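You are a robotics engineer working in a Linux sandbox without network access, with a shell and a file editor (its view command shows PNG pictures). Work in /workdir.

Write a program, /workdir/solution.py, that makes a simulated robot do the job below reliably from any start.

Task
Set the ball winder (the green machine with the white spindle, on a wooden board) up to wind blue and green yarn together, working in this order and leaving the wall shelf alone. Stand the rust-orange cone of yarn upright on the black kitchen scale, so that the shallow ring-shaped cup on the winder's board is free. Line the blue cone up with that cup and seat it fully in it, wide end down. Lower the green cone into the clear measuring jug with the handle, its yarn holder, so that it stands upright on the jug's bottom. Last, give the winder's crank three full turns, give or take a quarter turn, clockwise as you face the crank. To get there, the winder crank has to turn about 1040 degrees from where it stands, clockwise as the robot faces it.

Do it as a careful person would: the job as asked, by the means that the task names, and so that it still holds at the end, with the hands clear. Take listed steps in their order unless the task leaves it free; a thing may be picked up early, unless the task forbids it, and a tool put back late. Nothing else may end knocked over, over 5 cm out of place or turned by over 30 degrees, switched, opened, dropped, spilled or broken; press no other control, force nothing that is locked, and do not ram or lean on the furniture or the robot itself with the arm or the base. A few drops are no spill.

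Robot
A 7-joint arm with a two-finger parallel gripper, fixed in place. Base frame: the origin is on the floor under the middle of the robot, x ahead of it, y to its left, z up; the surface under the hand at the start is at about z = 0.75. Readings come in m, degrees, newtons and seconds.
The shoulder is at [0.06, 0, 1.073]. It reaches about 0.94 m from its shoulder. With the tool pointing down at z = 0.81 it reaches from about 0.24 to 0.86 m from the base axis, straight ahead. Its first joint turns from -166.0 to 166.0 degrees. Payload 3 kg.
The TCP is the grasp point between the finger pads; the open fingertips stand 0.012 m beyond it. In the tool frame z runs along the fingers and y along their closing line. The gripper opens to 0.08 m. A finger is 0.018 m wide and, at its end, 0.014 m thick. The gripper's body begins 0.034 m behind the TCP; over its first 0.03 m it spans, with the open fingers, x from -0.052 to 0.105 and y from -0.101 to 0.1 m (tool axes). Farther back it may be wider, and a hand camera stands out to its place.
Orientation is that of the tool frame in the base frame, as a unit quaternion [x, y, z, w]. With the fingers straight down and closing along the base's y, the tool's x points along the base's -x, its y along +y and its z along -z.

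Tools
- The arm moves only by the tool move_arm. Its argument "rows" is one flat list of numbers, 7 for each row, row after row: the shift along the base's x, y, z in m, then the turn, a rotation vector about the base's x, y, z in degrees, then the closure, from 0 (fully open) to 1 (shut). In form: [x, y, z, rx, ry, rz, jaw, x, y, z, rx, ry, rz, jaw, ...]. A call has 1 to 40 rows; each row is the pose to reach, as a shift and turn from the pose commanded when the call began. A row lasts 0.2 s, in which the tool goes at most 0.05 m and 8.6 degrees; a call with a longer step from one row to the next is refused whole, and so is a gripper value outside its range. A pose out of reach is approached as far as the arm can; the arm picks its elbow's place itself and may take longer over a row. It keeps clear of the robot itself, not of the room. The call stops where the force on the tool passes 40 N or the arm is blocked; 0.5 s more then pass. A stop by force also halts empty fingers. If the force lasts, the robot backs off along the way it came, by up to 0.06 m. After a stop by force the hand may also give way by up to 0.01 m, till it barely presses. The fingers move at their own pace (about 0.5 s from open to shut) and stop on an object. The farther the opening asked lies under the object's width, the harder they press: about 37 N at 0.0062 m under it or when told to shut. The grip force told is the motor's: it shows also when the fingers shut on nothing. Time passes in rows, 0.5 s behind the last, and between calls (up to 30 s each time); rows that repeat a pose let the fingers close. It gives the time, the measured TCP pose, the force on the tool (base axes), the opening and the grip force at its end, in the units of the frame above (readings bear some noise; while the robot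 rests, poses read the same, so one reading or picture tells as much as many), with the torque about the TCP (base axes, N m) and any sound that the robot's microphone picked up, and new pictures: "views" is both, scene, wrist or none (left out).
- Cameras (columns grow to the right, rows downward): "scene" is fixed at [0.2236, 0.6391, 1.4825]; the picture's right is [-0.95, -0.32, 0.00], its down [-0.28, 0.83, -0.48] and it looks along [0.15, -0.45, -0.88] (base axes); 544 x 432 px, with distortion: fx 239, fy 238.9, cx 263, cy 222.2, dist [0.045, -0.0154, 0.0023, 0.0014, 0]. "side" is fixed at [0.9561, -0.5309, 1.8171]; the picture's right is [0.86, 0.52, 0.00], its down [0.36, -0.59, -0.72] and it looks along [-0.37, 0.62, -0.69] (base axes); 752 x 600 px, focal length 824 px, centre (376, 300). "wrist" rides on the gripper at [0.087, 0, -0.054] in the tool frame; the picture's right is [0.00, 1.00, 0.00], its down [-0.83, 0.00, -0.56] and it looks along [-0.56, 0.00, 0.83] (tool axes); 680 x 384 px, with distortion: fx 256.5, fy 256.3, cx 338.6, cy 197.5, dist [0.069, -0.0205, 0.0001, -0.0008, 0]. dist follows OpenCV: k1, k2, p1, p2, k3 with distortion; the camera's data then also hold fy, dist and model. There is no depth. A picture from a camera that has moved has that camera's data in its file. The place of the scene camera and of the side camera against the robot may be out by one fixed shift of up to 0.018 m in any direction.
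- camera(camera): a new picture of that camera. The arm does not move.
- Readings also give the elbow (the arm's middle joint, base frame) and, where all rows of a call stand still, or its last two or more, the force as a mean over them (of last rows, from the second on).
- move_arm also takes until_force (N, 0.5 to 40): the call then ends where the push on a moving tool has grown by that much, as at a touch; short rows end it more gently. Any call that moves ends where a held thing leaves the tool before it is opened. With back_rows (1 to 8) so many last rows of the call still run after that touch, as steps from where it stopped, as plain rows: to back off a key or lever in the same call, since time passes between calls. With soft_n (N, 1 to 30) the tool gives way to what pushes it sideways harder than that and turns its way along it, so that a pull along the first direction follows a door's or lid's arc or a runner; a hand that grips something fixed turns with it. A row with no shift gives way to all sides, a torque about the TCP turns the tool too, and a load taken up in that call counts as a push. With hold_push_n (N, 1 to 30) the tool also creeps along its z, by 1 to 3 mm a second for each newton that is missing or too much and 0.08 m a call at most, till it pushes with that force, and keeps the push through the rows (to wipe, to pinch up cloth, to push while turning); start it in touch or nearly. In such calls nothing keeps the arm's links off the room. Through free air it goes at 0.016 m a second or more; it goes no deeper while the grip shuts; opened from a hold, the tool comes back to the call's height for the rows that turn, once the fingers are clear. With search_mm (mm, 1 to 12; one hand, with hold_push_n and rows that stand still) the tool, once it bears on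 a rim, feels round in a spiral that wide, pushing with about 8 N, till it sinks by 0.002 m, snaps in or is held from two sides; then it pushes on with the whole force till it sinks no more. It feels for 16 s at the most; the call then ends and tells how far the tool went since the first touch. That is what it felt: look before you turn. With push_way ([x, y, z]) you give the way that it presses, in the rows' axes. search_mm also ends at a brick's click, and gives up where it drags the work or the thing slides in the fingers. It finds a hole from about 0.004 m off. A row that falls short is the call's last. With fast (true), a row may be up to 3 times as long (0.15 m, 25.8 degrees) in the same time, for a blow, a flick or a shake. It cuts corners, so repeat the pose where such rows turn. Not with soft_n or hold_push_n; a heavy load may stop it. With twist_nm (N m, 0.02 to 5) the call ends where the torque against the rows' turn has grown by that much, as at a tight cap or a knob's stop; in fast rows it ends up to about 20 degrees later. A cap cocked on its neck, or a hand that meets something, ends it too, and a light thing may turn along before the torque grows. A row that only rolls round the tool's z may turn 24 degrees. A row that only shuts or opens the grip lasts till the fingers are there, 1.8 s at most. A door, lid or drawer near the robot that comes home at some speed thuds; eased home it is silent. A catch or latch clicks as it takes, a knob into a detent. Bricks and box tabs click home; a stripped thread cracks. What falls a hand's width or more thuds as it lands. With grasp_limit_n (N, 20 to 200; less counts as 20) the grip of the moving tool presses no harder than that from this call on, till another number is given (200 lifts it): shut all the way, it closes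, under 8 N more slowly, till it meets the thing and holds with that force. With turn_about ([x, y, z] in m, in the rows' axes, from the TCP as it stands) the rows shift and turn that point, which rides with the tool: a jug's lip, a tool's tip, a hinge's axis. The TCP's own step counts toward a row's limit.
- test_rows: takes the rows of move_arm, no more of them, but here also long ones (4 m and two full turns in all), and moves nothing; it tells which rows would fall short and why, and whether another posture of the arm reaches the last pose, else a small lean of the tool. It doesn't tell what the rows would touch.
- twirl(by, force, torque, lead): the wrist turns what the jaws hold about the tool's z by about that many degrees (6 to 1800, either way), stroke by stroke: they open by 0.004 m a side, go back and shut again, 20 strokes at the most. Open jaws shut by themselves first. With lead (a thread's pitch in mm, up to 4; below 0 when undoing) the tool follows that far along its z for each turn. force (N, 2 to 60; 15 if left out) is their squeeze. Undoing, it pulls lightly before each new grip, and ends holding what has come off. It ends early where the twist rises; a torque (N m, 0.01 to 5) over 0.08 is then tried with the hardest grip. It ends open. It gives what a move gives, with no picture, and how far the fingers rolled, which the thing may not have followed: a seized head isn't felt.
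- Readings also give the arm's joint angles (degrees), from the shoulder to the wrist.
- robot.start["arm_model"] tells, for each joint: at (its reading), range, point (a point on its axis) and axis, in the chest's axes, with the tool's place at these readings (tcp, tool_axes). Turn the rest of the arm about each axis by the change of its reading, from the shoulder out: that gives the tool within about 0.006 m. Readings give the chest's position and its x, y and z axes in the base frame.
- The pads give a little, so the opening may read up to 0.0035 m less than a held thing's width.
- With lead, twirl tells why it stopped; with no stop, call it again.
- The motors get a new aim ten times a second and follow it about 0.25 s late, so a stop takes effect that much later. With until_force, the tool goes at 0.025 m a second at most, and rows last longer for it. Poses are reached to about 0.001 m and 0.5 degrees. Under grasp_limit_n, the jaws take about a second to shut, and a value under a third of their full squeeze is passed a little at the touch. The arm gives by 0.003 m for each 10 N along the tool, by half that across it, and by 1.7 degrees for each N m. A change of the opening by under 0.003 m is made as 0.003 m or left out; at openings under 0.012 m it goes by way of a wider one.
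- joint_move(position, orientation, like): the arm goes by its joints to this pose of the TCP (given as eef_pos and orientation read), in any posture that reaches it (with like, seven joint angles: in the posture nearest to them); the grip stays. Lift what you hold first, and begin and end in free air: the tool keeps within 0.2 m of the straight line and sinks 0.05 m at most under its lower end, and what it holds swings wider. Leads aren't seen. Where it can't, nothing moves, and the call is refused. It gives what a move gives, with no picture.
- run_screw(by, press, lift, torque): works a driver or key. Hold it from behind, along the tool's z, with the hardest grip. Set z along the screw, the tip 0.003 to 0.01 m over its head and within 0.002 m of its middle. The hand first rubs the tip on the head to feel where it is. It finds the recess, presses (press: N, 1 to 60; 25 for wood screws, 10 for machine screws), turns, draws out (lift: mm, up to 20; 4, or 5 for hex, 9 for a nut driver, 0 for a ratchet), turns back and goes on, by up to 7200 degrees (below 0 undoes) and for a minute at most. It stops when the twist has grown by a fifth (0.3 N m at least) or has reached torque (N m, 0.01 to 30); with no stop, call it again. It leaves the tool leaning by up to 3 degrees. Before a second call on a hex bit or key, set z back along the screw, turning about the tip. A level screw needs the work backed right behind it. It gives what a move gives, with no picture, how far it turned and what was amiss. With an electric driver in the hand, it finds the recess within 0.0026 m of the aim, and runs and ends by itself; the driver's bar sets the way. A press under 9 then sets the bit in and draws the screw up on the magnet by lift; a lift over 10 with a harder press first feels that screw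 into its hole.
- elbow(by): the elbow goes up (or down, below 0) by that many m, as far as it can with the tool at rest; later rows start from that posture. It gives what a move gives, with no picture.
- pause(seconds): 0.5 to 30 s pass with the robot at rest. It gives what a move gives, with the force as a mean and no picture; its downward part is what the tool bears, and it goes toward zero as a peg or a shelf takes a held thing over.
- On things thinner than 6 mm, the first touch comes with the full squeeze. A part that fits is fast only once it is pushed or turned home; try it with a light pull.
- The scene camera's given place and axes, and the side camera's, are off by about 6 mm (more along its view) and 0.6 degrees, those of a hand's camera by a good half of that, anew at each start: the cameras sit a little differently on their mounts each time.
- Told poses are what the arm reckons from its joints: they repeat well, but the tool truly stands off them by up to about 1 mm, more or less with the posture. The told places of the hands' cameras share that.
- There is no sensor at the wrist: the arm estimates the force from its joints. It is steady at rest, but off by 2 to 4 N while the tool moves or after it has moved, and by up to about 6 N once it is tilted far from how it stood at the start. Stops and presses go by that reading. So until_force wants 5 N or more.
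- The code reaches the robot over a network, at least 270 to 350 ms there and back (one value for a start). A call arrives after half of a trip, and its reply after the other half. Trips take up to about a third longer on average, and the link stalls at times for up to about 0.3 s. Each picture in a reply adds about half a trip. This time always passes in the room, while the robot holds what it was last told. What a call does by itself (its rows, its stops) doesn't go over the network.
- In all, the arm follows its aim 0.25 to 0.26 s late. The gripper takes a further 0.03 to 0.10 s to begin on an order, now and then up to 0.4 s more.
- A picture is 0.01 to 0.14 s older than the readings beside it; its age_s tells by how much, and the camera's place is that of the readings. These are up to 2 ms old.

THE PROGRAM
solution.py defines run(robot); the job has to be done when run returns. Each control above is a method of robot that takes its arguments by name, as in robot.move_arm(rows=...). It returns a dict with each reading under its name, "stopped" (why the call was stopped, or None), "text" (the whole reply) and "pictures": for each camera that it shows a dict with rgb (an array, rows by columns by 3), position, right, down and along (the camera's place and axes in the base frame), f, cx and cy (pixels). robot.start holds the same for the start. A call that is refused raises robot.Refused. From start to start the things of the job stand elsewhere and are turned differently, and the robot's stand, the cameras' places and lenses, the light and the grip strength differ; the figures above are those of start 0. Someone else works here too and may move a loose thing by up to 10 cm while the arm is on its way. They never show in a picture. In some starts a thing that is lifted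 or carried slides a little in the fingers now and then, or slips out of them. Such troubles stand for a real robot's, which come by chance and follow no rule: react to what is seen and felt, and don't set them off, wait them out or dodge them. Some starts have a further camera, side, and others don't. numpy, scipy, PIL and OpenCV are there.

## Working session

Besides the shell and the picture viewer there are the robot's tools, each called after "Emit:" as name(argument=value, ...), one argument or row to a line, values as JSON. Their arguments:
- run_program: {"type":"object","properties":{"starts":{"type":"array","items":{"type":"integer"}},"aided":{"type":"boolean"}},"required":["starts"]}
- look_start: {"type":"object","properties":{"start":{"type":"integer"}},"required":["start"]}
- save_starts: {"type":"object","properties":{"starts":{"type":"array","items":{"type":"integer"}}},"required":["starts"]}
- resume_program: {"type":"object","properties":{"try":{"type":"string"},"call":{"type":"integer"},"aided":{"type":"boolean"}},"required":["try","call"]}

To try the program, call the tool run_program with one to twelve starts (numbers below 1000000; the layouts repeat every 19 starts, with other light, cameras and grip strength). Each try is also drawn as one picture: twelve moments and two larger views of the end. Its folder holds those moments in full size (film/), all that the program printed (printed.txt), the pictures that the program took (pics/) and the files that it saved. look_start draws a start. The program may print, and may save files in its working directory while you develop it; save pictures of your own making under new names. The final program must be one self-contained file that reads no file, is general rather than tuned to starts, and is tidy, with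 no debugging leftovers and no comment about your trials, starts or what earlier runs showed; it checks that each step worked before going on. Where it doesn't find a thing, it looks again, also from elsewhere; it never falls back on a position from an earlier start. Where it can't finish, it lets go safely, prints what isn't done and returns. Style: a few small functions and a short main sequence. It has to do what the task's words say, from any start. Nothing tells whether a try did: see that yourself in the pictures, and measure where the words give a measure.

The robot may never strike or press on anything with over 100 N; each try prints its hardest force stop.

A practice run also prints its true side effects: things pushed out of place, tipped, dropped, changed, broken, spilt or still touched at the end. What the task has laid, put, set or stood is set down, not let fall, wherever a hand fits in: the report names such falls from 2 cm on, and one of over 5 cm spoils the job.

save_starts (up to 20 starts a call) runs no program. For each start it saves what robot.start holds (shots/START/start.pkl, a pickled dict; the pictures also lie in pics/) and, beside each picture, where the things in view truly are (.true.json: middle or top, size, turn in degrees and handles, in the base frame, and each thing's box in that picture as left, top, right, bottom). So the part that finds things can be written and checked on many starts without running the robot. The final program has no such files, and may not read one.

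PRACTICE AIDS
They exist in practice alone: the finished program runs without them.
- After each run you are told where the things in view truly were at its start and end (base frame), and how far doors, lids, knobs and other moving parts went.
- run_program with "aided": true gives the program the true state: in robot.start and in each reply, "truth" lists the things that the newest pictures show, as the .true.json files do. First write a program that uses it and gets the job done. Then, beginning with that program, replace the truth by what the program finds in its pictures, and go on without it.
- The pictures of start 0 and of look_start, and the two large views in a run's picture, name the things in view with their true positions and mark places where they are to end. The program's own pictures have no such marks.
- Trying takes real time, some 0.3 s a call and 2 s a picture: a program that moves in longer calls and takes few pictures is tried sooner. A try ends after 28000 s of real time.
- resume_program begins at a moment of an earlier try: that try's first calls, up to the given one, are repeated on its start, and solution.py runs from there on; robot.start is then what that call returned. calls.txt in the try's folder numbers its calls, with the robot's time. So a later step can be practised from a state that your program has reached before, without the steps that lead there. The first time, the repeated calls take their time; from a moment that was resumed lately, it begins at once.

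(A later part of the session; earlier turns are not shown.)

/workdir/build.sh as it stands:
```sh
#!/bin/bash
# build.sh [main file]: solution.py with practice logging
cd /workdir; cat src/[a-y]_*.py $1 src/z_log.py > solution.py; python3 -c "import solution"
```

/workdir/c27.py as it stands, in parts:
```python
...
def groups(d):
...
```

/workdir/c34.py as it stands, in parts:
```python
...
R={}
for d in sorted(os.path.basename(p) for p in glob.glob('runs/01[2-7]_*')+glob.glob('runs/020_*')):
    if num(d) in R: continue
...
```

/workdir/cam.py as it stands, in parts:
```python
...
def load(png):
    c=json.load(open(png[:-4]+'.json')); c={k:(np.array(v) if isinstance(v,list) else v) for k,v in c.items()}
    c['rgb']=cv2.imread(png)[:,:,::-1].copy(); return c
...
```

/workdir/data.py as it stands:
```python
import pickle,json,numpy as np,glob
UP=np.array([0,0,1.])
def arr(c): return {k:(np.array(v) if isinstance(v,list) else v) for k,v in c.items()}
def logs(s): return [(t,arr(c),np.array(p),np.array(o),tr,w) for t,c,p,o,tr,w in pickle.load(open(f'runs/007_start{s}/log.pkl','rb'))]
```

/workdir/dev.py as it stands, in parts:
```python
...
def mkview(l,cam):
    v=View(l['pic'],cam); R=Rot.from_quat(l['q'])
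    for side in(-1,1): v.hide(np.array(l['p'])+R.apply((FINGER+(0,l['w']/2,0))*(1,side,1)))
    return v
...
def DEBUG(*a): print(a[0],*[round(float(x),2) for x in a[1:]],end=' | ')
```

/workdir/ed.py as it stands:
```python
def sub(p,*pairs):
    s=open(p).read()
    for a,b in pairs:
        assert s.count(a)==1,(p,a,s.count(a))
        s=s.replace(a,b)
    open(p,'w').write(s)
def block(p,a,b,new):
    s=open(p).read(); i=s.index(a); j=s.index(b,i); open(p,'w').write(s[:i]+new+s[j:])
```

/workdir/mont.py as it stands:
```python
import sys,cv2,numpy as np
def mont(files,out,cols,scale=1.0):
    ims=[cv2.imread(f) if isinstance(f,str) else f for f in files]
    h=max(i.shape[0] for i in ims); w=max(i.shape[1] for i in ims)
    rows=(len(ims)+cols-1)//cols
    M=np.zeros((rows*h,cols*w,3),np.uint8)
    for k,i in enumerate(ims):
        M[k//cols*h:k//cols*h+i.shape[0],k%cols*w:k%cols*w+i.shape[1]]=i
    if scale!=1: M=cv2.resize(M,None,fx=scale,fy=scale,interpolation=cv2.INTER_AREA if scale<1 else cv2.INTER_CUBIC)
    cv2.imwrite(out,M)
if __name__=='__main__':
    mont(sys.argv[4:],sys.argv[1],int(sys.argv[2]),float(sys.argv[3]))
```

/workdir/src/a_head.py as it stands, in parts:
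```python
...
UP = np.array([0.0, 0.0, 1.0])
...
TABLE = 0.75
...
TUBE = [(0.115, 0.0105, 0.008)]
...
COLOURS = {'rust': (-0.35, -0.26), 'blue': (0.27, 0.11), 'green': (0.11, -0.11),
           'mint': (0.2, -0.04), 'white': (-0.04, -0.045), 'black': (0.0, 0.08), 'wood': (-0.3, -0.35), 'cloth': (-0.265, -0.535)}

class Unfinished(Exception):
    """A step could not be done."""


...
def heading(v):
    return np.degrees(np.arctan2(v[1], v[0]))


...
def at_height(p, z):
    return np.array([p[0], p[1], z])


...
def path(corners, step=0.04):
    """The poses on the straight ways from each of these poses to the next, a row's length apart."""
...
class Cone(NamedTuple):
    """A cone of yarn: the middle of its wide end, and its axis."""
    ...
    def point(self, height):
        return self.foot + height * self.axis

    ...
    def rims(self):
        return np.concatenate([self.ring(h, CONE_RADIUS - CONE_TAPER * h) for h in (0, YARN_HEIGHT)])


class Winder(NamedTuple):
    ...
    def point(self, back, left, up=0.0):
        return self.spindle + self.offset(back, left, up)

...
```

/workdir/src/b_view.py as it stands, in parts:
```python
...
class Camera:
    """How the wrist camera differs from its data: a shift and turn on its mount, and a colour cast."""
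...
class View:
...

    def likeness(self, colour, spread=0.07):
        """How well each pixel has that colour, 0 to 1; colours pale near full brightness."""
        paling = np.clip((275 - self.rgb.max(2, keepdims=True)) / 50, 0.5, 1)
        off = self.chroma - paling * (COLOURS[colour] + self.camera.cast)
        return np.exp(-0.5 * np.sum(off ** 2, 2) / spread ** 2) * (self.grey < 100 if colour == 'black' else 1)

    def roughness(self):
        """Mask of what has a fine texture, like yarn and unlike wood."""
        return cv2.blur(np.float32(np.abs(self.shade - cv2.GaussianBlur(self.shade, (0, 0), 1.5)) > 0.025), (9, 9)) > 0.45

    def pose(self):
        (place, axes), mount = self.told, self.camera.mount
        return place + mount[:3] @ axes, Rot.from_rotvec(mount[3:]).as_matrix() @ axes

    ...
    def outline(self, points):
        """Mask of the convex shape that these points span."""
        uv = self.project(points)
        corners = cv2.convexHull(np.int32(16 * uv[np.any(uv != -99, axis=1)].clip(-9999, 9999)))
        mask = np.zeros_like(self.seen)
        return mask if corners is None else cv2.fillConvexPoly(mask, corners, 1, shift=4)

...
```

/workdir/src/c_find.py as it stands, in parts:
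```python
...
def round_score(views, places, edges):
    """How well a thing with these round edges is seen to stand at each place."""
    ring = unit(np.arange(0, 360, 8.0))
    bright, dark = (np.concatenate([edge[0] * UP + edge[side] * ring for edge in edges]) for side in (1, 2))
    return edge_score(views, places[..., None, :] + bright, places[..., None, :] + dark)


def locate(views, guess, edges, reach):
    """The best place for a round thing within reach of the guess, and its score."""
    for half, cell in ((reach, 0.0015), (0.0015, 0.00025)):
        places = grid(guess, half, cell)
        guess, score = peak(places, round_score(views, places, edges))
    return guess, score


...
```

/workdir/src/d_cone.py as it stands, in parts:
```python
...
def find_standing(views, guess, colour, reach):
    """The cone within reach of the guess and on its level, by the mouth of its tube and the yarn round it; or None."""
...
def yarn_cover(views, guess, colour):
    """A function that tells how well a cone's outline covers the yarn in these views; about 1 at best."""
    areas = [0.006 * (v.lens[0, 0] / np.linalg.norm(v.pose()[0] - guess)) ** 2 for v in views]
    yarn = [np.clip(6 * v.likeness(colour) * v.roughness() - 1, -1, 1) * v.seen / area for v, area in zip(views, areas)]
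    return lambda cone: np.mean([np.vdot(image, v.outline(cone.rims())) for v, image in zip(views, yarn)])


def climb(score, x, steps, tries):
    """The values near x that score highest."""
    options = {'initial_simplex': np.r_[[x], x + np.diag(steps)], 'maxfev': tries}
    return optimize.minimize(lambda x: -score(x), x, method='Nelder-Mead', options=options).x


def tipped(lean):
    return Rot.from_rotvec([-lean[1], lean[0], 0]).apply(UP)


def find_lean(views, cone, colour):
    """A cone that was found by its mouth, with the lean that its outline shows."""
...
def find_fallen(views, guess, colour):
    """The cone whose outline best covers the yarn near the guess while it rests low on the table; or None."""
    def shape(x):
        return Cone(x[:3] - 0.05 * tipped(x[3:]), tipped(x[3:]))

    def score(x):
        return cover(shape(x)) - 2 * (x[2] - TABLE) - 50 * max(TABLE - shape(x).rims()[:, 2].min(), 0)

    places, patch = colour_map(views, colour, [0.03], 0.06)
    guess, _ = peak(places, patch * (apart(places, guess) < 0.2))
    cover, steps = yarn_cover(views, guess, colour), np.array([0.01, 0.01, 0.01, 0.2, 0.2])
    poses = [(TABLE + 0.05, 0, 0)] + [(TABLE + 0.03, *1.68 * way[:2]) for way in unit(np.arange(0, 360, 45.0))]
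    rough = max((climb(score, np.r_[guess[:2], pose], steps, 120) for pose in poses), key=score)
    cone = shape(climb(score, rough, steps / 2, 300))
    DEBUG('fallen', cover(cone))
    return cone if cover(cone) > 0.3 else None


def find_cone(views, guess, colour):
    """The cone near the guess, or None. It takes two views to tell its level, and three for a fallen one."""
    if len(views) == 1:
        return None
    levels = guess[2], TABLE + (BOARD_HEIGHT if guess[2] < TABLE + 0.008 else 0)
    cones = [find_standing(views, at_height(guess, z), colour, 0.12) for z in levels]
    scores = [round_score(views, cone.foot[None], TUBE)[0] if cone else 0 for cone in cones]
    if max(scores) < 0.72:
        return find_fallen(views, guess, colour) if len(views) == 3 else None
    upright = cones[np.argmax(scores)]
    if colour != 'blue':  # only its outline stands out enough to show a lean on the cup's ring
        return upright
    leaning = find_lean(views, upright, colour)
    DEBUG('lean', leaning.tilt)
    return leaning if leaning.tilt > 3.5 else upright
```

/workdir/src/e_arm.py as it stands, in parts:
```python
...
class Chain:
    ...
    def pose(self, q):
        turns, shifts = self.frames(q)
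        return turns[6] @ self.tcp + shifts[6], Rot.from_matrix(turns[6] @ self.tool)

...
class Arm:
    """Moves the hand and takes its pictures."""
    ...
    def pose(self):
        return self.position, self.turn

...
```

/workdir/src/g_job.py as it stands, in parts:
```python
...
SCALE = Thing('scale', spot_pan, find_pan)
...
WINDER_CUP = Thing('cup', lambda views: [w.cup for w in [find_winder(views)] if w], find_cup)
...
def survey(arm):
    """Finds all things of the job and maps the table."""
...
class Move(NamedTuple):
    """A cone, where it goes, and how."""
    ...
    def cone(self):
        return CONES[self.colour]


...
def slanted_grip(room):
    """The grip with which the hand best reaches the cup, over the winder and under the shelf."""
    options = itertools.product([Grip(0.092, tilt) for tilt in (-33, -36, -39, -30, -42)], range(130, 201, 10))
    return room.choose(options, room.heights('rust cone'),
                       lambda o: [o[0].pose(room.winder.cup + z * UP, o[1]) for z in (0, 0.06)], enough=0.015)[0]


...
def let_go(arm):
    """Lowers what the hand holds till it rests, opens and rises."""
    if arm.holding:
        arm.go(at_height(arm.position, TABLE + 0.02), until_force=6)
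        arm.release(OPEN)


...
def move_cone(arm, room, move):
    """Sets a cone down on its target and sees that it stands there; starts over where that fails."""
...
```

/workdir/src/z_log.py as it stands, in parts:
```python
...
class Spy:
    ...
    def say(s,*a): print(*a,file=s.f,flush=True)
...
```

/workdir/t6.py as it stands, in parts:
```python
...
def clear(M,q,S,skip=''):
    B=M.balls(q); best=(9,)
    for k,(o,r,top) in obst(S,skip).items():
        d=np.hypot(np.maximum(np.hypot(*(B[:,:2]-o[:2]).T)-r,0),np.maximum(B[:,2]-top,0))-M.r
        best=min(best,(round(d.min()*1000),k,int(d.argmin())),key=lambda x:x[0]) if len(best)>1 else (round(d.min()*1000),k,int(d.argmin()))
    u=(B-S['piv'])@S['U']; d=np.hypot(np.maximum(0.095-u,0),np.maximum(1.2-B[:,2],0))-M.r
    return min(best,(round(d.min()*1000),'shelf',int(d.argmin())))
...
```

```bash
cd /workdir && cat > c36.py <<'E'
from dev import *
import dev
dev.DEBUG=lambda *a:None
def tg():
    for G in pickle.load(open('tilted.pkl','rb')):
        cam=Camera(); cam.cast,cam.mount=G['cast'],G['mount']
        yield G,[mkview(l,cam) for l in G['L']]
def fine(views,guess,colour):
    cones=[find_standing(views,at_height(guess,z),colour,.12) for z in (TABLE,TABLE+.016)]
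    cones=[c for c in cones if c]
    if not cones: return None,0,0
    s0=max(round_score(views,c.foot[None],TUBE)[0] for c in cones)
    foot,s=max((locate(views,c.foot+dz*UP,TUBE,.006) for c in cones for dz in np.arange(-.009,.0091,.003)),key=lambda f:f[1])
    return Cone(foot),s0,s
if __name__=='__main__':
  seen=set()
  for G,views in tg():
    o=G['o']; key=(G['d'],tuple(o['centre']))
    if key in seen and o['tilt']>50: continue
    seen.add(key)
    c,s0,s=fine(views,G['g'],G['col'])
    print(G['d'],G['k'],len(views),G['col'],'T',o['tilt'],f'{s0:.2f} {s:.2f}',end=' ')
    if c:
        l=find_lean(views,c,G['col']); print('z',round(c.foot[2],3),'lean',round(l.tilt),round(heading(l.axis)),'err',((l.point(.059)-o['centre'])*1000).round(),end='')
    print()
E
python3 c36.py
```

```text
013_start1 31 3 blue T 96 0.00 0.00 
013_start1 35 3 blue T 96 0.00 0.00 
014_start17 12 2 rust T 15 0.91 0.91 z 0.769 lean 16 129 err [-2. -1. 11.]
014_start17 17 3 rust T 96 0.00 0.00 
015_start17 12 3 rust T 101 0.00 0.00 
016_start10 13 3 blue T 96 0.00 0.00 
017_start2 23 2 blue T 12 0.91 0.91 z 0.756 lean 12 106 err [-1.  1.  8.]
017_start2 29 2 blue T 6 0.91 0.91 z 0.769 lean 6 93 err [-2. -0.  4.]
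020_start4 30 2 blue T 7 0.89 0.89 z 0.766 lean 6 -1 err [ 1. -1.  0.]
020_start9 22 3 blue T 96 0.00 0.00 
020_start9 26 3 blue T 96 0.00 0.00 
020_start9 30 3 blue T 96 0.00 0.00 
020_start9 37 3 blue T 96 0.00 0.00 
020_start9 51 3 blue T 96 0.00 0.00 
020_start9 58 3 blue T 96 0.00 0.00 
021_start10 231 3 rust T 20 0.56 0.87 z 0.757 lean 17 -94 err [-1. -3. 11.]
021_start14 14 3 rust T 9 0.89 0.89 z 0.772 lean 13 -116 err [ 1.  6. 11.]
021_start14 114 2 rust T 18 0.78 0.85 z 0.757 lean 17 -134 err [-1.  1. 12.]
021_start14 198 3 rust T 101 0.00 0.00 
021_start17 209 2 rust T 7 0.89 0.90 z 0.769 lean 9 -16 err [-3.  3.  6.]
021_start17 212 2 rust T 7 0.90 0.90 z 0.769 lean 10 -19 err [-4.  3.  6.]
021_start9 31 3 rust T 20 0.88 0.88 z 0.75 lean 23 -56 err [-2.  0. 10.]
021_start9 37 3 rust T 20 0.62 0.83 z 0.757 lean 19 -57 err [-0. -1. 13.]
021_start9 41 3 rust T 20 0.64 0.87 z 0.756 lean 21 -59 err [-1. -1. 14.]
021_start9 45 3 rust T 20 0.62 0.86 z 0.757 lean 19 -58 err [ 0. -1. 13.]
021_start9 49 3 rust T 20 0.67 0.88 z 0.757 lean 20 -57 err [-0. -1. 14.]
021_start9 53 3 rust T 20 0.60 0.85 z 0.757 lean 21 -57 err [-1. -0. 15.]
021_start9 57 3 rust T 20 0.60 0.81 z 0.756 lean 21 -58 err [-1. -1. 14.]
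021_start9 62 3 rust T 20 0.63 0.85 z 0.757 lean 21 -57 err [-1.  0. 15.]
021_start9 66 3 rust T 19 0.59 0.86 z 0.756 lean 20 -57 err [-1. -0. 13.]
021_start9 71 3 rust T 19 0.62 0.85 z 0.757 lean 21 -55 err [-2.  1. 15.]
021_start9 75 2 rust T 19 0.74 0.86 z 0.753 lean 23 -55 err [-2.  0. 14.]
021_start9 80 2 rust T 14 0.82 0.83 z 0.757 lean 17 -58 err [-3.  2. 13.]
021_start9 116 3 rust T 96 0.00 0.00 
```

```bash
cd /workdir && python3 - <<'E'
from ed import *
block('src/d_cone.py',"def find_lean(","def find_fallen(",'''def find_lean(views, mouth, colour):
    """The cone with its mouth at that point, and the lean that its outline shows."""
    def shape(lean):
        return Cone(mouth - TUBE[0][0] * tipped(lean), tipped(lean))

    cover = yarn_cover(views, at_height(mouth, TABLE), colour)
    return shape(climb(lambda lean: cover(shape(lean)), np.zeros(2), [0.1, 0.1], 80))


''')
E
cat > c37.py <<'E'
from c36 import *
from c27 import groups
def mk(mode):
    def yarn_cover(views, guess, colour):
        areas = [0.006 * (v.lens[0, 0] / np.linalg.norm(v.pose()[0] - guess)) ** 2 for v in views]
        def m(v):
            l=v.likeness(colour); c=v.chroma-v.camera.cast
            if mode==0: return l*v.roughness()
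            if mode==1: return l*v.roughness()*(l>v.likeness('wood'))
            if mode==2: return l*v.roughness()*(c[...,1]-.4*c[...,0]>-.16 if colour=='rust' else 1)
            if mode==3: return l*(c[...,1]-.4*c[...,0]>-.16 if colour=='rust' else 1)
            if mode==4: return l*(l>v.likeness('wood'))
        yarn = [np.clip(6 * m(v) - 1, -1, 1) * v.seen / area for v, area in zip(views, areas)]
        return lambda cone: np.mean([np.vdot(image, v.outline(cone.rims())) for v, image in zip(views, yarn)])
    return yarn_cover
def rep(views,g,col,o):
    c,s0,s=fine(views,g,col)
    if not c: return 'none'
    out=[]
    for mode in range(5):
        dev.yarn_cover=mk(mode); l=find_lean(views,c.point(.115),col); out.append(f'{l.tilt:.0f}')
    return f"{col[0]}T{o['tilt']} z{(c.foot[2]-o['centre'][2]+.059)*1000:.0f} "+'/'.join(out)
if __name__=='__main__':
  for d in sorted(os.path.basename(p) for p in glob.glob('runs/01[2-7]_*')+glob.glob('runs/020_*')):
    print(d,' | '.join(rep(views,at_height(o['centre'],TABLE),col,o) for views,o,col,k in groups(d)),flush=True)
E
python3 c37.py
```

```text
012_start10 rT0 z0 11/5/1/1/5 | rT0 z-2 1/5/1/1/5 | bT0 z-3 1/1/1/1/1 | bT0 z0 1/1/1/1/1 | gT0 z-3 0/0/0/0/0 | gT0 z-3 0/0/0/0/0 | gT0 z-3 0/0/0/0/0 | gT0 z-1 3/3/3/3/3
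013_start1 rT0 z0 14/10/7/7/10 | rT0 z-2 2/4/2/2/4 | bT0 z6 1/1/1/1/1 | bT0 z-3 1/1/1/1/1 | bT0 z6 1/1/1/1/1 | bT0 z0 1/1/1/1/1 | bT0 z0 1/1/1/1/1 | bT0 z0 0/0/0/0/0
013_start10 rT0 z0 14/4/0/0/4 | rT0 z-2 1/5/1/1/5 | bT0 z-3 1/1/1/1/1 | bT0 z0 2/2/2/2/2 | bT0 z0 1/1/1/1/1 | bT0 z0 1/1/1/1/1 | bT0 z0 1/1/1/1/1 | bT0 z0 1/1/1/1/1 | bT0 z0 1/1/1/1/1 | bT0 z0 2/2/2/2/2
013_start14 rT0 z-3 13/4/2/2/4 | rT0 z-3 14/8/2/2/7 | rT0 z-3 12/7/2/2/7 | rT0 z0 13/8/4/4/8 | rT0 z-3 11/8/1/1/8 | rT0 z-3 12/6/4/4/6 | rT0 z0 13/7/1/1/7 | rT0 z0 13/6/4/4/6
014_start0 rT0 z-3 14/4/1/1/4 | rT0 z-2 2/8/2/2/8 | bT0 z3 0/0/0/0/0 | bT0 z0 0/0/0/0/0 | gT0 z-3 0/0/0/0/0 | gT0 z-4 4/4/4/3/3
014_start11 rT0 z0 15/4/0/0/4 | rT0 z-2 1/3/1/1/3 | bT0 z3 0/0/0/0/0 | bT0 z0 1/1/1/1/1 | gT0 z-0 1/1/1/1/1 | gT0 z-1 3/3/3/3/3
014_start17 rT0 z0 14/3/1/1/3 | rT15 z-1 17/21/16/16/22
015_start10 rT0 z0 10/3/0/0/3 | rT0 z-2 1/4/1/1/4 | bT0 z-0 1/1/1/1/1 | bT0 z0 1/1/1/1/1 | gT0 z-1 3/3/3/3/3
015_start14 rT0 z-3 12/6/2/2/6 | rT0 z-5 1/2/1/1/2 | rT0 z-2 2/1/2/1/1 | rT0 z-2 1/3/1/1/3 | bT0 z3 0/0/0/0/0 | bT0 z0 0/0/0/0/0 | gT0 z3 1/1/1/1/1
015_start17 rT0 z-3 14/3/2/2/3
016_start10 bT0 z3 1/1/1/1/1
017_start2 rT0 z-3 14/8/1/1/8 | rT0 z-2 0/4/0/0/4 | bT0 z-0 1/1/1/1/1 | bT12 z0 13/13/13/13/13 | bT6 z0 6/6/6/6/6 | gT0 z-3 1/1/1/1/1 | gT0 z-1 3/3/3/2/2
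017_start3 rT0 z0 14/6/0/0/6 | rT0 z-2 2/10/2/2/10 | bT0 z-3 1/1/1/1/1 | gT0 z-1 4/4/4/2/2
017_start4 rT0 z0 14/2/1/1/2 | rT0 z-2 1/3/1/1/3 | bT0 z-3 1/1/1/1/1 | bT0 z-3 1/1/1/1/1 | bT0 z-3 1/1/1/1/1 | bT0 z-3 1/1/1/1/1 | bT0 z-3 1/1/1/1/1 | bT0 z-3 1/1/1/1/1 | bT0 z-3 1/1/1/1/1 | bT0 z-3 1/1/1/1/1
017_start5 rT0 z0 9/3/0/0/3 | rT0 z-2 1/3/1/1/3 | bT0 z3 1/1/1/1/1 | bT0 z0 0/0/0/0/0 | gT0 z-0 1/1/1/1/1 | gT0 z-0 0/0/0/0/0 | gT0 z5 2/2/2/1/1
017_start6 rT0 z-3 13/8/2/2/8 | rT0 z-2 1/5/1/1/5 | bT0 z-3 1/1/1/1/1 | bT0 z0 1/1/1/1/1 | gT0 z-3 0/0/0/0/0 | gT0 z-4 2/2/2/1/1
017_start7 rT0 z0 12/9/1/1/9 | rT0 z-2 1/8/1/1/8 | bT0 z3 1/1/1/1/1 | bT0 z3 0/0/0/0/0 | bT0 z0 1/1/1/1/1 | gT0 z-0 0/0/0/0/0 | gT0 z-1 2/2/2/1/1
020_start12 rT0 z0 15/8/5/5/8 | rT0 z-2 4/4/4/4/4 | bT0 z-0 1/1/1/1/1 | bT0 z0 4/4/4/4/4 | gT0 z-3 0/0/0/0/0 | gT0 z-1 2/2/2/2/2
020_start13 rT0 z0 14/4/3/3/4 | rT0 z-2 1/7/1/1/7 | bT0 z3 0/0/0/0/0 | bT0 z0 2/2/2/2/2 | gT0 z-3 1/1/1/1/1 | gT0 z-1 3/3/3/4/4
020_start2 rT0 z0 12/7/1/1/7 | rT0 z-2 0/9/0/1/9 | bT0 z-3 1/1/1/1/1 | bT0 z0 1/1/1/1/1 | gT0 z-3 0/0/0/0/0 | gT0 z-1 2/2/2/1/1
020_start4 rT0 z0 14/3/1/1/3 | rT0 z-2 2/2/2/2/2 | bT0 z-3 1/1/1/1/1 | bT0 z-3 1/1/1/1/1 | bT7 z-4 6/6/6/6/6 | bT0 z-3 1/1/1/1/1 | gT0 z-1 2/2/2/2/2
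020_start8 rT0 z0 12/2/1/1/2 | rT0 z-2 1/7/1/1/7 | bT0 z-3 1/1/1/1/1 | bT0 z-3 1/1/1/1/1 | bT0 z0 0/0/0/0/0 | gT0 z-1 2/2/2/2/2
020_start9 rT0 z0 14/5/0/0/5 | rT0 z-2 2/3/2/2/3 | bT0 z6 1/1/1/1/1
```

```bash
cd /workdir && python3 - <<'E'
from ed import *
block('src/b_view.py',"    def roughness(self):","    def pose(self):",'''    def yarn(self, colour):
        """The likeness to a yarn's colour, without the wood, which is a little yellower than the rust yarn."""
        return self.likeness(colour) * (colour != 'rust' or (self.chroma - self.camera.cast) @ (-0.4, 1) > -0.16)

''')
sub('src/d_cone.py',("v.likeness(colour) * v.roughness()","v.yarn(colour)"))
s=open('src/d_cone.py').read(); i=s.index("    cones = [find_standing(views, at_height(guess, z)")
open('src/d_cone.py','w').write(s[:i]+'''    cones = filter(None, (find_standing(views, at_height(guess, z), colour, 0.12) for z in levels))
    fits = [(*locate(views, cone.foot + 0.003 * k * UP, TUBE, 0.006), k) for cone in cones for k in range(-3, 4)]
    foot, score, _ = max(fits, key=lambda fit: fit[1] - 0.08 * bool(fit[2]), default=(None, 0, 0))
    if score < 0.72:
        return find_fallen(views, guess, colour) if len(views) == 3 else None
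    leaning = find_lean(views, foot + TUBE[0][0] * UP, colour)
    DEBUG('lean', leaning.tilt)
    return leaning if leaning.tilt > LEAN_SEEN[colour] else Cone(foot)
''')
sub('src/a_head.py',("\n\nclass Unfinished","LEAN_SEEN = {'rust': 9, 'blue': 4, 'green': 9}  # degrees from which a cone's outline shows a lean\n\n\nclass Unfinished"))
E
cat > c38.py <<'E'
from c36 import *
from c27 import groups
last=[0]
def dbg(*a):
    if a[0] in('lean','fallen'): last[0]=a[1]
dev.DEBUG=dbg
def rep(views,g,col,o):
    c=find_cone(views,g,col)
    if not c: return f"{col[0]}T{o['tilt']} none {last[0]:.2f}"
    e=((c.point(.059)-o['centre'])*1000).round().astype(int)
    return f"{col[0]}T{o['tilt']} {c.tilt:.0f}({last[0]:.1f}) {e[0]},{e[1]},{e[2]}"+(f" h{heading(c.axis):.0f}/{o['yaw']:.0f}" if o['tilt']>50 else '')
if sys.argv[1]=='t':
  seen={}
  for G,views in tg():
    o=G['o']; key=(G['d'],tuple(np.round(o['centre'],2))); seen[key]=seen.get(key,0)+1
    if seen[key]<=(9 if G['d']=='021_start14' else 2): print(G['d'],G['k'],rep(views,G['g'],G['col'],o),flush=True)
else:
  for d in sorted(os.path.basename(p) for p in glob.glob('runs/01[2-7]_*')+glob.glob('runs/020_*')):
    print(d,' | '.join(rep(views,at_height(o['centre'],o['centre'][2]-.059 if o['tilt']==0 else .766),col,o) for views,o,col,k in groups(d)),flush=True)
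E
python3 c38.py t > o1.txt & python3 c38.py u > o2.txt; wait; cat o1.txt o2.txt
```

```text
013_start1 31 bT96 97(1.5) 3,-2,0 h-16/80
013_start1 35 bT96 95(1.5) 3,-2,1 h-17/79
014_start17 12 rT15 16(15.9) 1,1,-2
014_start17 17 rT96 96(1.5) -3,3,1 h138/-172
014_start17 21 rT96 98(1.4) -3,2,1 h137/-172
015_start17 12 rT101 101(1.5) 0,2,2 h39/-47
015_start17 16 rT101 104(1.5) 0,3,2 h39/-47
016_start10 13 bT96 97(1.4) -1,2,0 h116/-5
017_start2 23 bT12 13(12.6) 0,0,-5
017_start2 29 bT6 6(6.2) -1,-1,-3
020_start4 30 bT7 6(6.1) 1,-2,-4
020_start9 22 bT96 96(1.5) 2,-2,0 h-30/-93
020_start9 26 bT96 97(1.4) 0,-1,0 h-69/-155
020_start9 30 bT96 97(1.4) 0,3,0 h78/-9
020_start9 33 bT96 97(1.4) 1,4,0 h77/-9
020_start9 37 bT96 96(1.4) 1,2,0 h74/-13
020_start9 40 bT96 96(1.5) 1,2,0 h74/-13
021_start10 231 rT20 20(19.7) -1,0,1
021_start14 14 rT9 0(8.9) -5,-7,-5
021_start14 114 rT18 18(17.6) -1,2,11
021_start14 198 rT101 none 0.23
021_start14 209 rT101 none 0.13
021_start14 212 rT101 none -0.47
021_start14 215 rT101 none 0.21
021_start14 219 rT101 98(1.6) -2,-3,1 h-100/177
021_start14 223 rT101 100(1.7) -2,-2,1 h-101/177
021_start14 226 rT101 none 0.16
021_start14 232 rT101 none 0.05
021_start14 240 rT101 none 0.15
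021_start17 209 rT7 0(6.8) 7,0,-4
021_start17 212 rT7 0(6.4) 7,0,-4
021_start9 31 rT20 20(19.9) 2,-1,-6
021_start9 37 rT20 20(19.6) 1,0,1
021_start9 116 rT96 96(1.1) -3,0,0 h-164/-79
012_start10 rT0 0(0.8) 0,0,0 | rT0 0(1.4) -1,1,0 | bT0 0(1.8) -1,1,0 | bT0 0(0.9) 0,0,0 | gT0 0(0.6) -1,1,0 | gT0 0(0.3) -2,1,0 | gT0 0(0.1) -2,1,0 | gT0 0(3.3) -1,1,0
013_start1 rT0 0(7.1) 0,-1,0 | rT0 0(1.5) 0,-1,0 | bT0 0(0.2) -1,-3,0 | bT0 0(1.1) -2,-1,0 | bT0 0(0.7) -1,-1,0 | bT0 0(0.6) -1,-1,0 | bT0 0(0.6) 0,-1,0 | bT0 0(0.5) -1,-1,0
013_start10 rT0 0(0.3) 0,0,0 | rT0 0(1.1) -1,1,0 | bT0 0(1.8) -1,0,0 | bT0 0(1.7) 0,1,0 | bT0 0(1.0) 0,1,0 | bT0 0(0.7) 0,1,0 | bT0 0(0.9) 0,1,0 | bT0 0(1.5) 0,0,0 | bT0 0(1.1) 0,0,0 | bT0 0(1.9) 0,0,0
013_start14 rT0 0(1.0) -1,1,0 | rT0 0(5.2) -1,1,0 | rT0 0(1.0) -1,1,0 | rT0 0(4.0) -1,1,0 | rT0 0(1.0) -1,0,0 | rT0 0(4.0) 0,1,0 | rT0 0(0.7) 0,1,0 | rT0 0(3.9) -2,1,0
014_start0 rT0 0(0.1) 0,0,0 | rT0 0(1.6) 0,0,0 | bT0 0(0.6) 1,-2,0 | bT0 0(0.3) 0,-1,0 | gT0 0(0.9) -1,0,0 | gT0 0(2.8) -1,0,0
014_start11 rT0 0(0.2) -1,1,0 | rT0 0(1.1) 0,2,0 | bT0 0(0.8) -1,0,0 | bT0 0(1.1) -1,1,0 | gT0 0(0.7) -1,2,0 | gT0 0(2.5) -1,2,0
014_start17 rT0 0(1.4) 0,0,0 | rT15 16(15.9) 1,1,-2
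015_start10 rT0 0(0.4) 0,0,0 | rT0 0(1.4) -1,0,0 | bT0 0(1.4) -1,-1,0 | bT0 0(1.1) 0,0,0 | gT0 0(3.6) 0,2,0
015_start14 rT0 0(1.3) -1,1,0 | rT0 0(1.4) 0,2,0 | rT0 0(1.3) 0,2,0 | rT0 0(1.6) 0,2,0 | bT0 0(0.2) -2,-1,0 | bT0 0(0.4) -1,1,0 | gT0 0(0.5) 1,0,0
015_start17 rT0 0(1.9) 0,0,0
016_start10 bT0 0(0.5) 0,0,0
017_start2 rT0 0(2.6) -1,-1,0 | rT0 0(0.9) -1,0,0 | bT0 0(0.9) -2,-1,0 | bT12 13(12.6) 1,0,-5 | bT6 6(6.1) -1,-1,-3 | gT0 0(0.0) 0,0,0 | gT0 0(1.7) -1,0,0
017_start3 rT0 0(0.5) 0,1,0 | rT0 0(1.3) -1,1,0 | bT0 0(0.8) -1,1,0 | gT0 0(2.5) -1,1,0
017_start4 rT0 0(1.4) 0,-1,0 | rT0 0(1.5) -1,-1,0 | bT0 0(0.8) -1,-1,0 | bT0 0(0.9) -1,-1,0 | bT0 0(1.1) -1,-2,0 | bT0 0(0.9) -1,-2,0 | bT0 0(1.4) -1,-1,0 | bT0 0(0.8) -1,-1,0 | bT0 0(0.9) -1,-1,0 | bT0 0(1.3) -1,-2,0
017_start5 rT0 0(0.0) 0,2,0 | rT0 0(1.2) -1,1,0 | bT0 0(0.3) -1,1,0 | bT0 0(0.0) -1,1,0 | gT0 0(1.0) -1,0,0 | gT0 0(0.4) -1,1,0 | gT0 0(2.3) -2,1,0
017_start6 rT0 0(1.9) 0,1,0 | rT0 0(1.3) 0,1,0 | bT0 0(0.7) -1,1,0 | bT0 0(0.7) 0,1,0 | gT0 0(0.2) -1,1,0 | gT0 0(1.5) 0,1,0
017_start7 rT0 0(1.0) -1,1,0 | rT0 0(1.9) -2,0,0 | bT0 0(0.6) 0,0,0 | bT0 0(0.0) 0,0,0 | bT0 0(0.7) -1,1,0 | gT0 0(0.1) -1,0,0 | gT0 0(1.4) -1,-1,0
020_start12 rT0 0(4.6) 1,-1,0 | rT0 0(4.7) 2,1,0 | bT0 0(1.2) 1,0,0 | bT0 0(3.5) 1,-1,0 | gT0 0(0.6) 2,1,0 | gT0 0(1.8) 1,1,0
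020_start13 rT0 0(3.0) -1,-1,0 | rT0 0(1.2) 0,0,0 | bT0 0(0.1) -1,-1,0 | bT0 0(2.3) -1,0,0 | gT0 0(0.9) -1,-1,0 | gT0 0(4.4) -2,-1,0
020_start2 rT0 0(1.3) -1,-1,0 | rT0 0(0.9) 0,0,0 | bT0 0(1.5) -1,0,0 | bT0 0(1.0) -1,-1,0 | gT0 0(0.6) -1,-1,0 | gT0 0(2.1) -1,0,0
020_start4 rT0 0(1.0) 0,-2,0 | rT0 0(2.2) -1,-1,0 | bT0 0(1.4) -1,-2,0 | bT0 0(1.6) -1,-2,0 | bT7 6(6.2) 1,-2,-4 | bT0 0(0.6) -1,-2,0 | gT0 0(1.7) 0,-1,0
020_start8 rT0 0(0.9) -2,0,0 | rT0 0(1.6) -1,0,0 | bT0 0(1.3) -1,1,0 | bT0 0(1.3) -1,0,0 | bT0 0(0.3) -1,0,0 | gT0 0(2.2) -1,1,0
020_start9 rT0 0(0.3) -1,0,0 | rT0 0(1.4) -1,0,0 | bT0 0(0.4) 1,0,0
```

```bash
cd /workdir && python3 - <<'E'
from ed import *
block('src/b_view.py',"    def likeness(self","    def pose(self):",'''    def likeness(self, colour, spread=0.07):
        """How well each pixel has that colour, 0 to 1; colours pale near full brightness."""
        paling = np.clip((275 - self.rgb.max(2, keepdims=True)) / 50, 0.5, 1)
        off = self.chroma - paling * (COLOURS[colour] + self.camera.cast)
        near = np.exp(-0.5 * np.sum(off ** 2, 2) / spread ** 2)
        if colour == 'rust':  # wood is nearly the same, but yellower
            return near * ((self.chroma - self.camera.cast) @ (-0.4, 1) > -0.16)
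        return near * (self.grey < 100) if colour == 'black' else near

''')
sub('src/d_cone.py',("v.yarn(colour)","v.likeness(colour)"),("cover(cone) > 0.3","cover(cone) > 0.5"))
E
cat > c39.py <<'E'
from c36 import *
from c27 import groups
R=[]
dev.DEBUG=lambda *a:R.append(a) if a[0]=='stand' else None
for d in sorted(os.path.basename(p) for p in glob.glob('runs/01[2-7]_*')+glob.glob('runs/020_*')):
    R.clear()
    for views,o,col,k in groups(d):
        if col=='rust' and o['tilt']==0: find_standing(views,np.array(o['centre'])-.059*UP,col,.03)
    print(d,*[f'{r[1]:.2f}/{r[2]:.2f}' for r in R])
E
python3 c38.py t | grep -v " b" > o1.txt & python3 c39.py > o2.txt; wait; cat o1.txt o2.txt
```

```text
014_start17 12 rT15 16(15.9) 1,1,-2
014_start17 17 rT96 96(1.5) -3,3,1 h137/-172
014_start17 21 rT96 98(1.4) -3,2,2 h137/-172
015_start17 12 rT101 103(1.5) 0,2,1 h39/-47
015_start17 16 rT101 103(1.5) 0,2,1 h38/-47
021_start10 231 rT20 20(19.7) -1,0,1
021_start14 14 rT9 0(8.9) -5,-7,-5
021_start14 114 rT18 18(17.6) -1,2,11
021_start14 198 rT101 99(1.7) -2,-2,1 h-101/177
021_start14 209 rT101 102(1.8) -1,-1,1 h-101/177
021_start14 212 rT101 104(1.7) -2,-2,-2 h-102/177
021_start14 215 rT101 101(1.7) -3,-1,1 h-102/177
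021_start14 219 rT101 98(1.6) -1,-4,0 h-99/177
021_start14 223 rT101 101(1.7) -2,-1,2 h-102/177
021_start14 226 rT101 100(1.8) -1,-1,2 h-100/177
021_start14 232 rT101 102(1.8) -1,-1,1 h-100/177
021_start14 240 rT101 101(1.8) -1,-2,1 h-100/177
021_start17 209 rT7 0(6.8) 7,0,-4
021_start17 212 rT7 0(6.4) 7,0,-4
021_start9 31 rT20 20(19.9) 2,-1,-6
021_start9 37 rT20 20(19.6) 1,0,1
021_start9 116 rT96 96(1.1) -3,0,0 h-164/-79
012_start10 0.91/0.76 0.90/0.83
013_start1 0.91/0.74 0.90/0.79
013_start10 0.91/0.75 0.90/0.83
013_start14 0.91/0.84 0.91/0.83 0.91/0.85 0.91/0.84 0.91/0.86 0.90/0.85 0.91/0.84 0.91/0.80
014_start0 0.90/0.72 0.90/0.83
014_start11 0.91/0.69 0.90/0.78
014_start17 0.91/0.81
015_start10 0.91/0.75 0.90/0.83
015_start14 0.90/0.82 0.89/0.84 0.91/0.89 0.90/0.86
015_start17 0.91/0.82
016_start10
017_start2 0.91/0.80 0.90/0.84
017_start3 0.91/0.72 0.89/0.76
017_start4 0.91/0.81 0.89/0.88
017_start5 0.90/0.70 0.90/0.78
017_start6 0.91/0.80 0.90/0.82
017_start7 0.91/0.79 0.89/0.83
020_start12 0.91/0.76 0.90/0.78
020_start13 0.91/0.65 0.90/0.75
020_start2 0.91/0.79 0.90/0.78
020_start4 0.91/0.82 0.89/0.83
020_start8 0.90/0.80 0.90/0.80
020_start9 0.91/0.72 0.89/0.76
```

```bash
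cd /workdir && cat > exp_loop.py <<'E'

def run(robot):
    arm=Arm(robot); room=survey(arm); g=slanted_grip(room)
    for k in range(NLOOP):
        SPY.say(f'#### move {k}')
        m=Move('rust',SCALE,.04,g) if k%2==0 else Move('rust',WINDER_CUP,.011,g)
        try: move_cone(arm,room,m)
        except Unfinished as e:
            let_go(arm); print('FAILED at move',k,e); return
    print('loop done')
NLOOP=20
E
./build.sh exp_loop.py
```

```text
(no output)
```

Emit:
run_program(
  starts=[17,9,14,10],
  aided=true,
)

```text
start 17: the program ran to its end; ended at 360 s after 159 calls; force stops 0; side effects: none; picture: runs/022_start17/film.png
truly, at the start (base frame, m): cone of yarn middle [0.717, 0.605, 0.825], turned -45.0 degrees; kitchen scale pan top [0.196, 0.875, 0.768], turned -45.0 degrees; cone of yarn middle [0.218, 0.39, 0.809], turned 8.0 degrees; cone cup of the ball winder top [0.717, 0.605, 0.766], turned -45.0 degrees; cone of yarn middle [0.292, 0.518, 0.809], turned -88.0 degrees; dye jug top [0.089, 0.539, 0.754], turned 34.0 degrees; winder crank middle [0.548, 0.408, 0.83], turned to 40.0 degrees (shut 0.0, open 360.0); measuring jug middle [0.101, 0.547, 0.822], turned 34.0 degrees
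truly, at the end (base frame, m): cone of yarn middle [0.231, 0.893, 0.827], turned -29.0 degrees; kitchen scale pan top [0.196, 0.875, 0.768], turned -45.0 degrees; cone of yarn middle [0.218, 0.39, 0.809], turned 8.0 degrees; cone cup of the ball winder top [0.717, 0.605, 0.766], turned -45.0 degrees; cone of yarn middle [0.292, 0.518, 0.809], turned -88.0 degrees; dye jug top [0.089, 0.539, 0.754], turned 34.0 degrees; winder crank middle [0.548, 0.408, 0.83], turned to 40.0 degrees (shut 0.0, open 360.0); kitchen scale tare button middle [0.162, 0.763, 0.769], slid to -0.0 (shut 0.0, open 0.002); kitchen scale middle [0.184, 0.863, 0.759], turned -45.0 degrees; measuring jug middle [0.101, 0.547, 0.822], turned 34.0 degrees; index card middle [0.279, 0.661, 0.75], turned -45.0 degrees; sponge middle [-0.12, 0.714, 0.766]; ink pad middle [0.374, 0.771, 0.758], turned -45.0 degrees; hanging batten middle [-0.124, 0.937, 0.756], turned -45.0 degrees; wire drum brush middle [-0.174, 0.894, 0.761], turned -45.0 degrees; water mister middle [0.283, 1.103, 0.86], turned -45.0 degrees
truly, parts that move: winder crank turns from 0 (shut) to 360 (open) degrees: 40 at the start, 40 to 40 on the way, 40 at the end; counter key slides from 0 (shut) to 5 (open) mm: -0 at the start, -0 to -0 on the way, -0 at the end; kitchen scale tare button slides from 0 (shut) to 2 (open) mm: -0 at the start, -0 to -0 on the way, -0 at the end; number wheel turns from 0 (shut) to 360 (open) degrees: -0 at the start, -0 to -0 on the way, -0 at the end; winder spindle turns from 0 (shut) to 360 (open) degrees: 200 at the start, 200 to 200 on the way, 200 at the end; yellow weft row slides from 0 (shut) to 90 (open) mm: 60 at the start, 60 to 60 on the way, 60 at the end; carder feed roller turns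 from 0 (shut) to 360 (open) degrees: 0 at the start, 0 to 0 on the way, 0 at the end
FAILED at move 1 the rust cone would not stand in its place
calls 159 pics 60 clock 359.0 cpu 41

start 9: the program ran to its end; ended at 1346 s after 578 calls; force stops 0; side effects: none; picture: runs/022_start9/film.png
truly, at the start (base frame, m): cone of yarn middle [0.859, 0.393, 0.825], turned -45.0 degrees; kitchen scale pan top [0.338, 0.663, 0.768], turned -45.0 degrees; cone of yarn middle [0.544, -0.054, 0.809], turned 127.0 degrees; cone cup of the ball winder top [0.859, 0.393, 0.766], turned -45.0 degrees; cone of yarn middle [0.461, 0.113, 0.809], turned -83.0 degrees; dye jug top [0.314, 0.28, 0.754], turned 169.0 degrees; winder crank middle [0.689, 0.196, 0.83], turned to 40.0 degrees (shut 0.0, open 360.0); kitchen scale tare button middle [0.303, 0.551, 0.769], slid to -0.0 (shut 0.0, open 0.002); measuring jug middle [0.299, 0.283, 0.822], turned 169.0 degrees; kitchen scale middle [0.325, 0.651, 0.759], turned -45.0 degrees; index card middle [0.421, 0.449, 0.75], turned -45.0 degrees; sponge middle [0.021, 0.502, 0.766]; ink pad middle [0.516, 0.559, 0.758], turned -45.0 degrees; wire drum brush middle [-0.032, 0.682, 0.761], turned -45.0 degrees; cone of yarn middle [0.543, 0.727, 1.289], turned -45.0 degrees
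truly, at the end (base frame, m): cone of yarn middle [0.86, 0.395, 0.825], turned -44.0 degrees; kitchen scale pan top [0.338, 0.663, 0.768], turned -45.0 degrees; cone of yarn middle [0.544, -0.054, 0.809], turned 127.0 degrees; cone cup of the ball winder top [0.859, 0.393, 0.766], turned -45.0 degrees; cone of yarn middle [0.461, 0.113, 0.809], turned -83.0 degrees; dye jug top [0.314, 0.28, 0.754], turned 169.0 degrees; winder crank middle [0.689, 0.196, 0.83], turned to 40.0 degrees (shut 0.0, open 360.0); winder spindle middle [0.753, 0.287, 0.838], turned to 200.0 degrees (shut 0.0, open 360.0); pen pot middle [0.813, 0.531, 0.799], turned -45.0 degrees; rubber stamp middle [0.643, 0.516, 0.789], turned -45.0 degrees; weaving comb middle [0.672, 0.403, 0.755], turned -45.0 degrees; water beaker middle [0.735, 0.58, 0.797], turned -45.0 degrees; stirring stick middle [0.719, 0.433, 1.235], turned -45.0 degrees; counter key middle [0.578, 0.27, 0.807], slid to -0.0 (shut 0.0, open 0.005); wooden button box middle [0.771, 0.531, 1.25], turned -45.0 degrees; row counter middle [0.566, 0.283, 0.775], turned -45.0 degrees
truly, parts that move: winder crank turns from 0 (shut) to 360 (open) degrees: 40 at the start, 40 to 40 on the way, 40 at the end; kitchen scale tare button slides from 0 (shut) to 2 (open) mm: -0 at the start, -0 to -0 on the way, -0 at the end; counter key slides from 0 (shut) to 5 (open) mm: -0 at the start, -0 to -0 on the way, -0 at the end; mister trigger turns from 0 (shut) to 20 (open) degrees: -0 at the start, -0 to -0 on the way, -0 at the end; number wheel turns from 0 (shut) to 360 (open) degrees: -0 at the start, -0 to -0 on the way, -0 at the end; winder spindle turns from 0 (shut) to 360 (open) degrees: 200 at the start, 200 to 200 on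 the way, 200 at the end; carder feed roller turns from 0 (shut) to 360 (open) degrees: 0 at the start, 0 to 0 on the way, 0 at the end; yellow weft row slides from 0 (shut) to 90 (open) mm: 60 at the start, 60 to 60 on the way, 60 at the end
loop done
calls 578 pics 196 clock 1345.3 cpu 144

start 14: the program ran to its end; ended at 1823 s after 798 calls; force stops 0; side effects: cone of yarn was let fall 5 cm into its place; picture: runs/022_start14/film.png
truly, at the start (base frame, m): cone of yarn middle [0.357, -0.824, 0.825], turned -135.0 degrees; kitchen scale pan top [0.628, -0.303, 0.768], turned -135.0 degrees; cone of yarn middle [0.063, -0.48, 0.809], turned 119.0 degrees; cone cup of the ball winder top [0.357, -0.824, 0.766], turned -135.0 degrees; cone of yarn middle [0.214, -0.266, 0.809], turned -164.0 degrees; dye jug top [0.362, -0.083, 0.754], turned -137.0 degrees; winder crank middle [0.161, -0.654, 0.83], turned to 40.0 degrees (shut 0.0, open 360.0); stirring stick middle [0.398, -0.684, 1.235], turned -135.0 degrees; index card middle [0.414, -0.385, 0.75], turned -135.0 degrees; glass storage jar middle [0.601, -0.601, 1.312], turned -135.0 degrees; counter key middle [0.235, -0.543, 0.807], slid to -0.0 (shut 0.0, open 0.005); measuring jug middle [0.351, -0.093, 0.822], turned -137.0 degrees; cone of yarn middle [0.692, -0.508, 1.289], turned -135.0 degrees; kitchen scale tare button middle [0.515, -0.268, 0.769], slid to -0.0 (shut 0.0, open 0.002); number wheel middle [0.248, -0.525, 0.777], turned to -0.0 degrees (shut 0.0, open 360.0); row counter middle [0.247, -0.53, 0.775], turned -135.0 degrees
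truly, at the end (base frame, m): cone of yarn middle [0.357, -0.826, 0.825], turned 51.0 degrees; kitchen scale pan top [0.628, -0.303, 0.768], turned -135.0 degrees; cone of yarn middle [0.063, -0.48, 0.809], turned 119.0 degrees; cone cup of the ball winder top [0.357, -0.824, 0.766], turned -135.0 degrees; cone of yarn middle [0.214, -0.266, 0.809], turned -164.0 degrees; dye jug top [0.362, -0.083, 0.754], turned -137.0 degrees; winder crank middle [0.161, -0.654, 0.83], turned to 40.0 degrees (shut 0.0, open 360.0); winder spindle middle [0.251, -0.718, 0.838], turned to 200.0 degrees (shut 0.0, open 360.0); pen pot middle [0.495, -0.778, 0.799], turned -135.0 degrees; water beaker middle [0.544, -0.7, 0.797], turned -135.0 degrees; rubber stamp middle [0.481, -0.608, 0.789], turned -135.0 degrees; weaving comb middle [0.368, -0.636, 0.755], turned -135.0 degrees; stirring stick middle [0.398, -0.684, 1.235], turned -135.0 degrees; wooden button box middle [0.495, -0.735, 1.25], turned -135.0 degrees; counter key middle [0.235, -0.543, 0.807], slid to -0.0 (shut 0.0, open 0.005); button box lid middle [0.494, -0.735, 1.273], turned to -0.0 degrees (shut 0.0, open 100.0)
truly, parts that move: winder crank turns from 0 (shut) to 360 (open) degrees: 40 at the start, 40 to 40 on the way, 40 at the end; counter key slides from 0 (shut) to 5 (open) mm: -0 at the start, -0 to -0 on the way, -0 at the end; kitchen scale tare button slides from 0 (shut) to 2 (open) mm: -0 at the start, -0 to -0 on the way, -0 at the end; number wheel turns from 0 (shut) to 360 (open) degrees: -0 at the start, -0 to -0 on the way, -0 at the end; winder spindle turns from 0 (shut) to 360 (open) degrees: 200 at the start, 200 to 200 on the way, 200 at the end; button box lid turns from 0 (shut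) to 100 (open) degrees: -0 at the start, -0 to -0 on the way, -0 at the end; carder feed roller turns from 0 (shut) to 360 (open) degrees: 0 at the start, 0 to 0 on the way, 0 at the end; yellow weft row slides from 0 (shut) to 90 (open) mm: 60 at the start, 60 to 60 on the way, 60 at the end
loop done
calls 798 pics 225 clock 1822.3 cpu 177

start 10: the program ran to its end; ended at 1632 s after 694 calls; force stops 0; side effects: none; picture: runs/022_start10/film.png
truly, at the start (base frame, m): cone of yarn middle [0.885, -0.28, 0.825], turned -90.0 degrees; kitchen scale pan top [0.708, 0.28, 0.768], turned -90.0 degrees; cone of yarn middle [0.347, -0.055, 0.809], turned 167.0 degrees; cone cup of the ball winder top [0.885, -0.28, 0.766], turned -90.0 degrees; cone of yarn middle [0.376, 0.044, 0.809], turned 91.0 degrees; dye jug top [0.358, 0.262, 0.754], turned -99.0 degrees; winder crank middle [0.626, -0.299, 0.83], turned to 40.0 degrees (shut 0.0, open 360.0); measuring jug middle [0.356, 0.248, 0.822], turned -99.0 degrees; kitchen scale tare button middle [0.604, 0.225, 0.769], slid to -0.0 (shut 0.0, open 0.002); index card middle [0.615, 0.07, 0.75], turned -90.0 degrees; counter key middle [0.6, -0.168, 0.807], slid to -0.0 (shut 0.0, open 0.005); kitchen scale middle [0.69, 0.28, 0.759], turned -90.0 degrees; number wheel middle [0.596, -0.146, 0.777], turned to -0.0 degrees (shut 0.0, open 360.0); ink pad middle [0.76, 0.08, 0.758], turned -90.0 degrees; row counter middle [0.6, -0.15, 0.775], turned -90.0 degrees; sponge middle [0.37, 0.39, 0.766]
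truly, at the end (base frame, m): cone of yarn middle [0.887, -0.279, 0.825], turned -73.0 degrees; kitchen scale pan top [0.708, 0.28, 0.768], turned -90.0 degrees; cone of yarn middle [0.347, -0.055, 0.809], turned 167.0 degrees; cone cup of the ball winder top [0.885, -0.28, 0.766], turned -90.0 degrees; cone of yarn middle [0.376, 0.044, 0.809], turned 91.0 degrees; dye jug top [0.358, 0.262, 0.754], turned -99.0 degrees; winder crank middle [0.626, -0.299, 0.83], turned to 40.0 degrees (shut 0.0, open 360.0); winder spindle middle [0.735, -0.28, 0.838], turned to 200.0 degrees (shut 0.0, open 360.0); pen pot middle [0.95, -0.15, 0.799], turned -90.0 degrees; rubber stamp middle [0.82, -0.04, 0.789], turned -90.0 degrees; weaving comb middle [0.76, -0.14, 0.755], turned -90.0 degrees; water beaker middle [0.93, -0.06, 0.797], turned -90.0 degrees; stirring stick middle [0.815, -0.153, 1.235], turned -90.0 degrees; counter key middle [0.6, -0.168, 0.807], slid to -0.0 (shut 0.0, open 0.005); wooden button box middle [0.92, -0.12, 1.25], turned -90.0 degrees; row counter middle [0.6, -0.15, 0.775], turned -90.0 degrees
truly, parts that move: winder crank turns from 0 (shut) to 360 (open) degrees: 40 at the start, 40 to 40 on the way, 40 at the end; kitchen scale tare button slides from 0 (shut) to 2 (open) mm: -0 at the start, -0 to -0 on the way, -0 at the end; counter key slides from 0 (shut) to 5 (open) mm: -0 at the start, -0 to -0 on the way, -0 at the end; number wheel turns from 0 (shut) to 360 (open) degrees: -0 at the start, -0 to -0 on the way, -0 at the end; winder spindle turns from 0 (shut) to 360 (open) degrees: 200 at the start, 200 to 200 on the way, 200 at the end; button box lid turns from 0 (shut) to 100 (open) degrees: -0 at the start, -0 to -0 on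 the way, -0 at the end; carder feed roller turns from 0 (shut) to 360 (open) degrees: 0 at the start, 0 to 0 on the way, 0 at the end; yellow weft row slides from 0 (shut) to 90 (open) mm: 60 at the start, 60 to 60 on the way, 60 at the end
loop done
calls 694 pics 202 clock 1631.3 cpu 145
```

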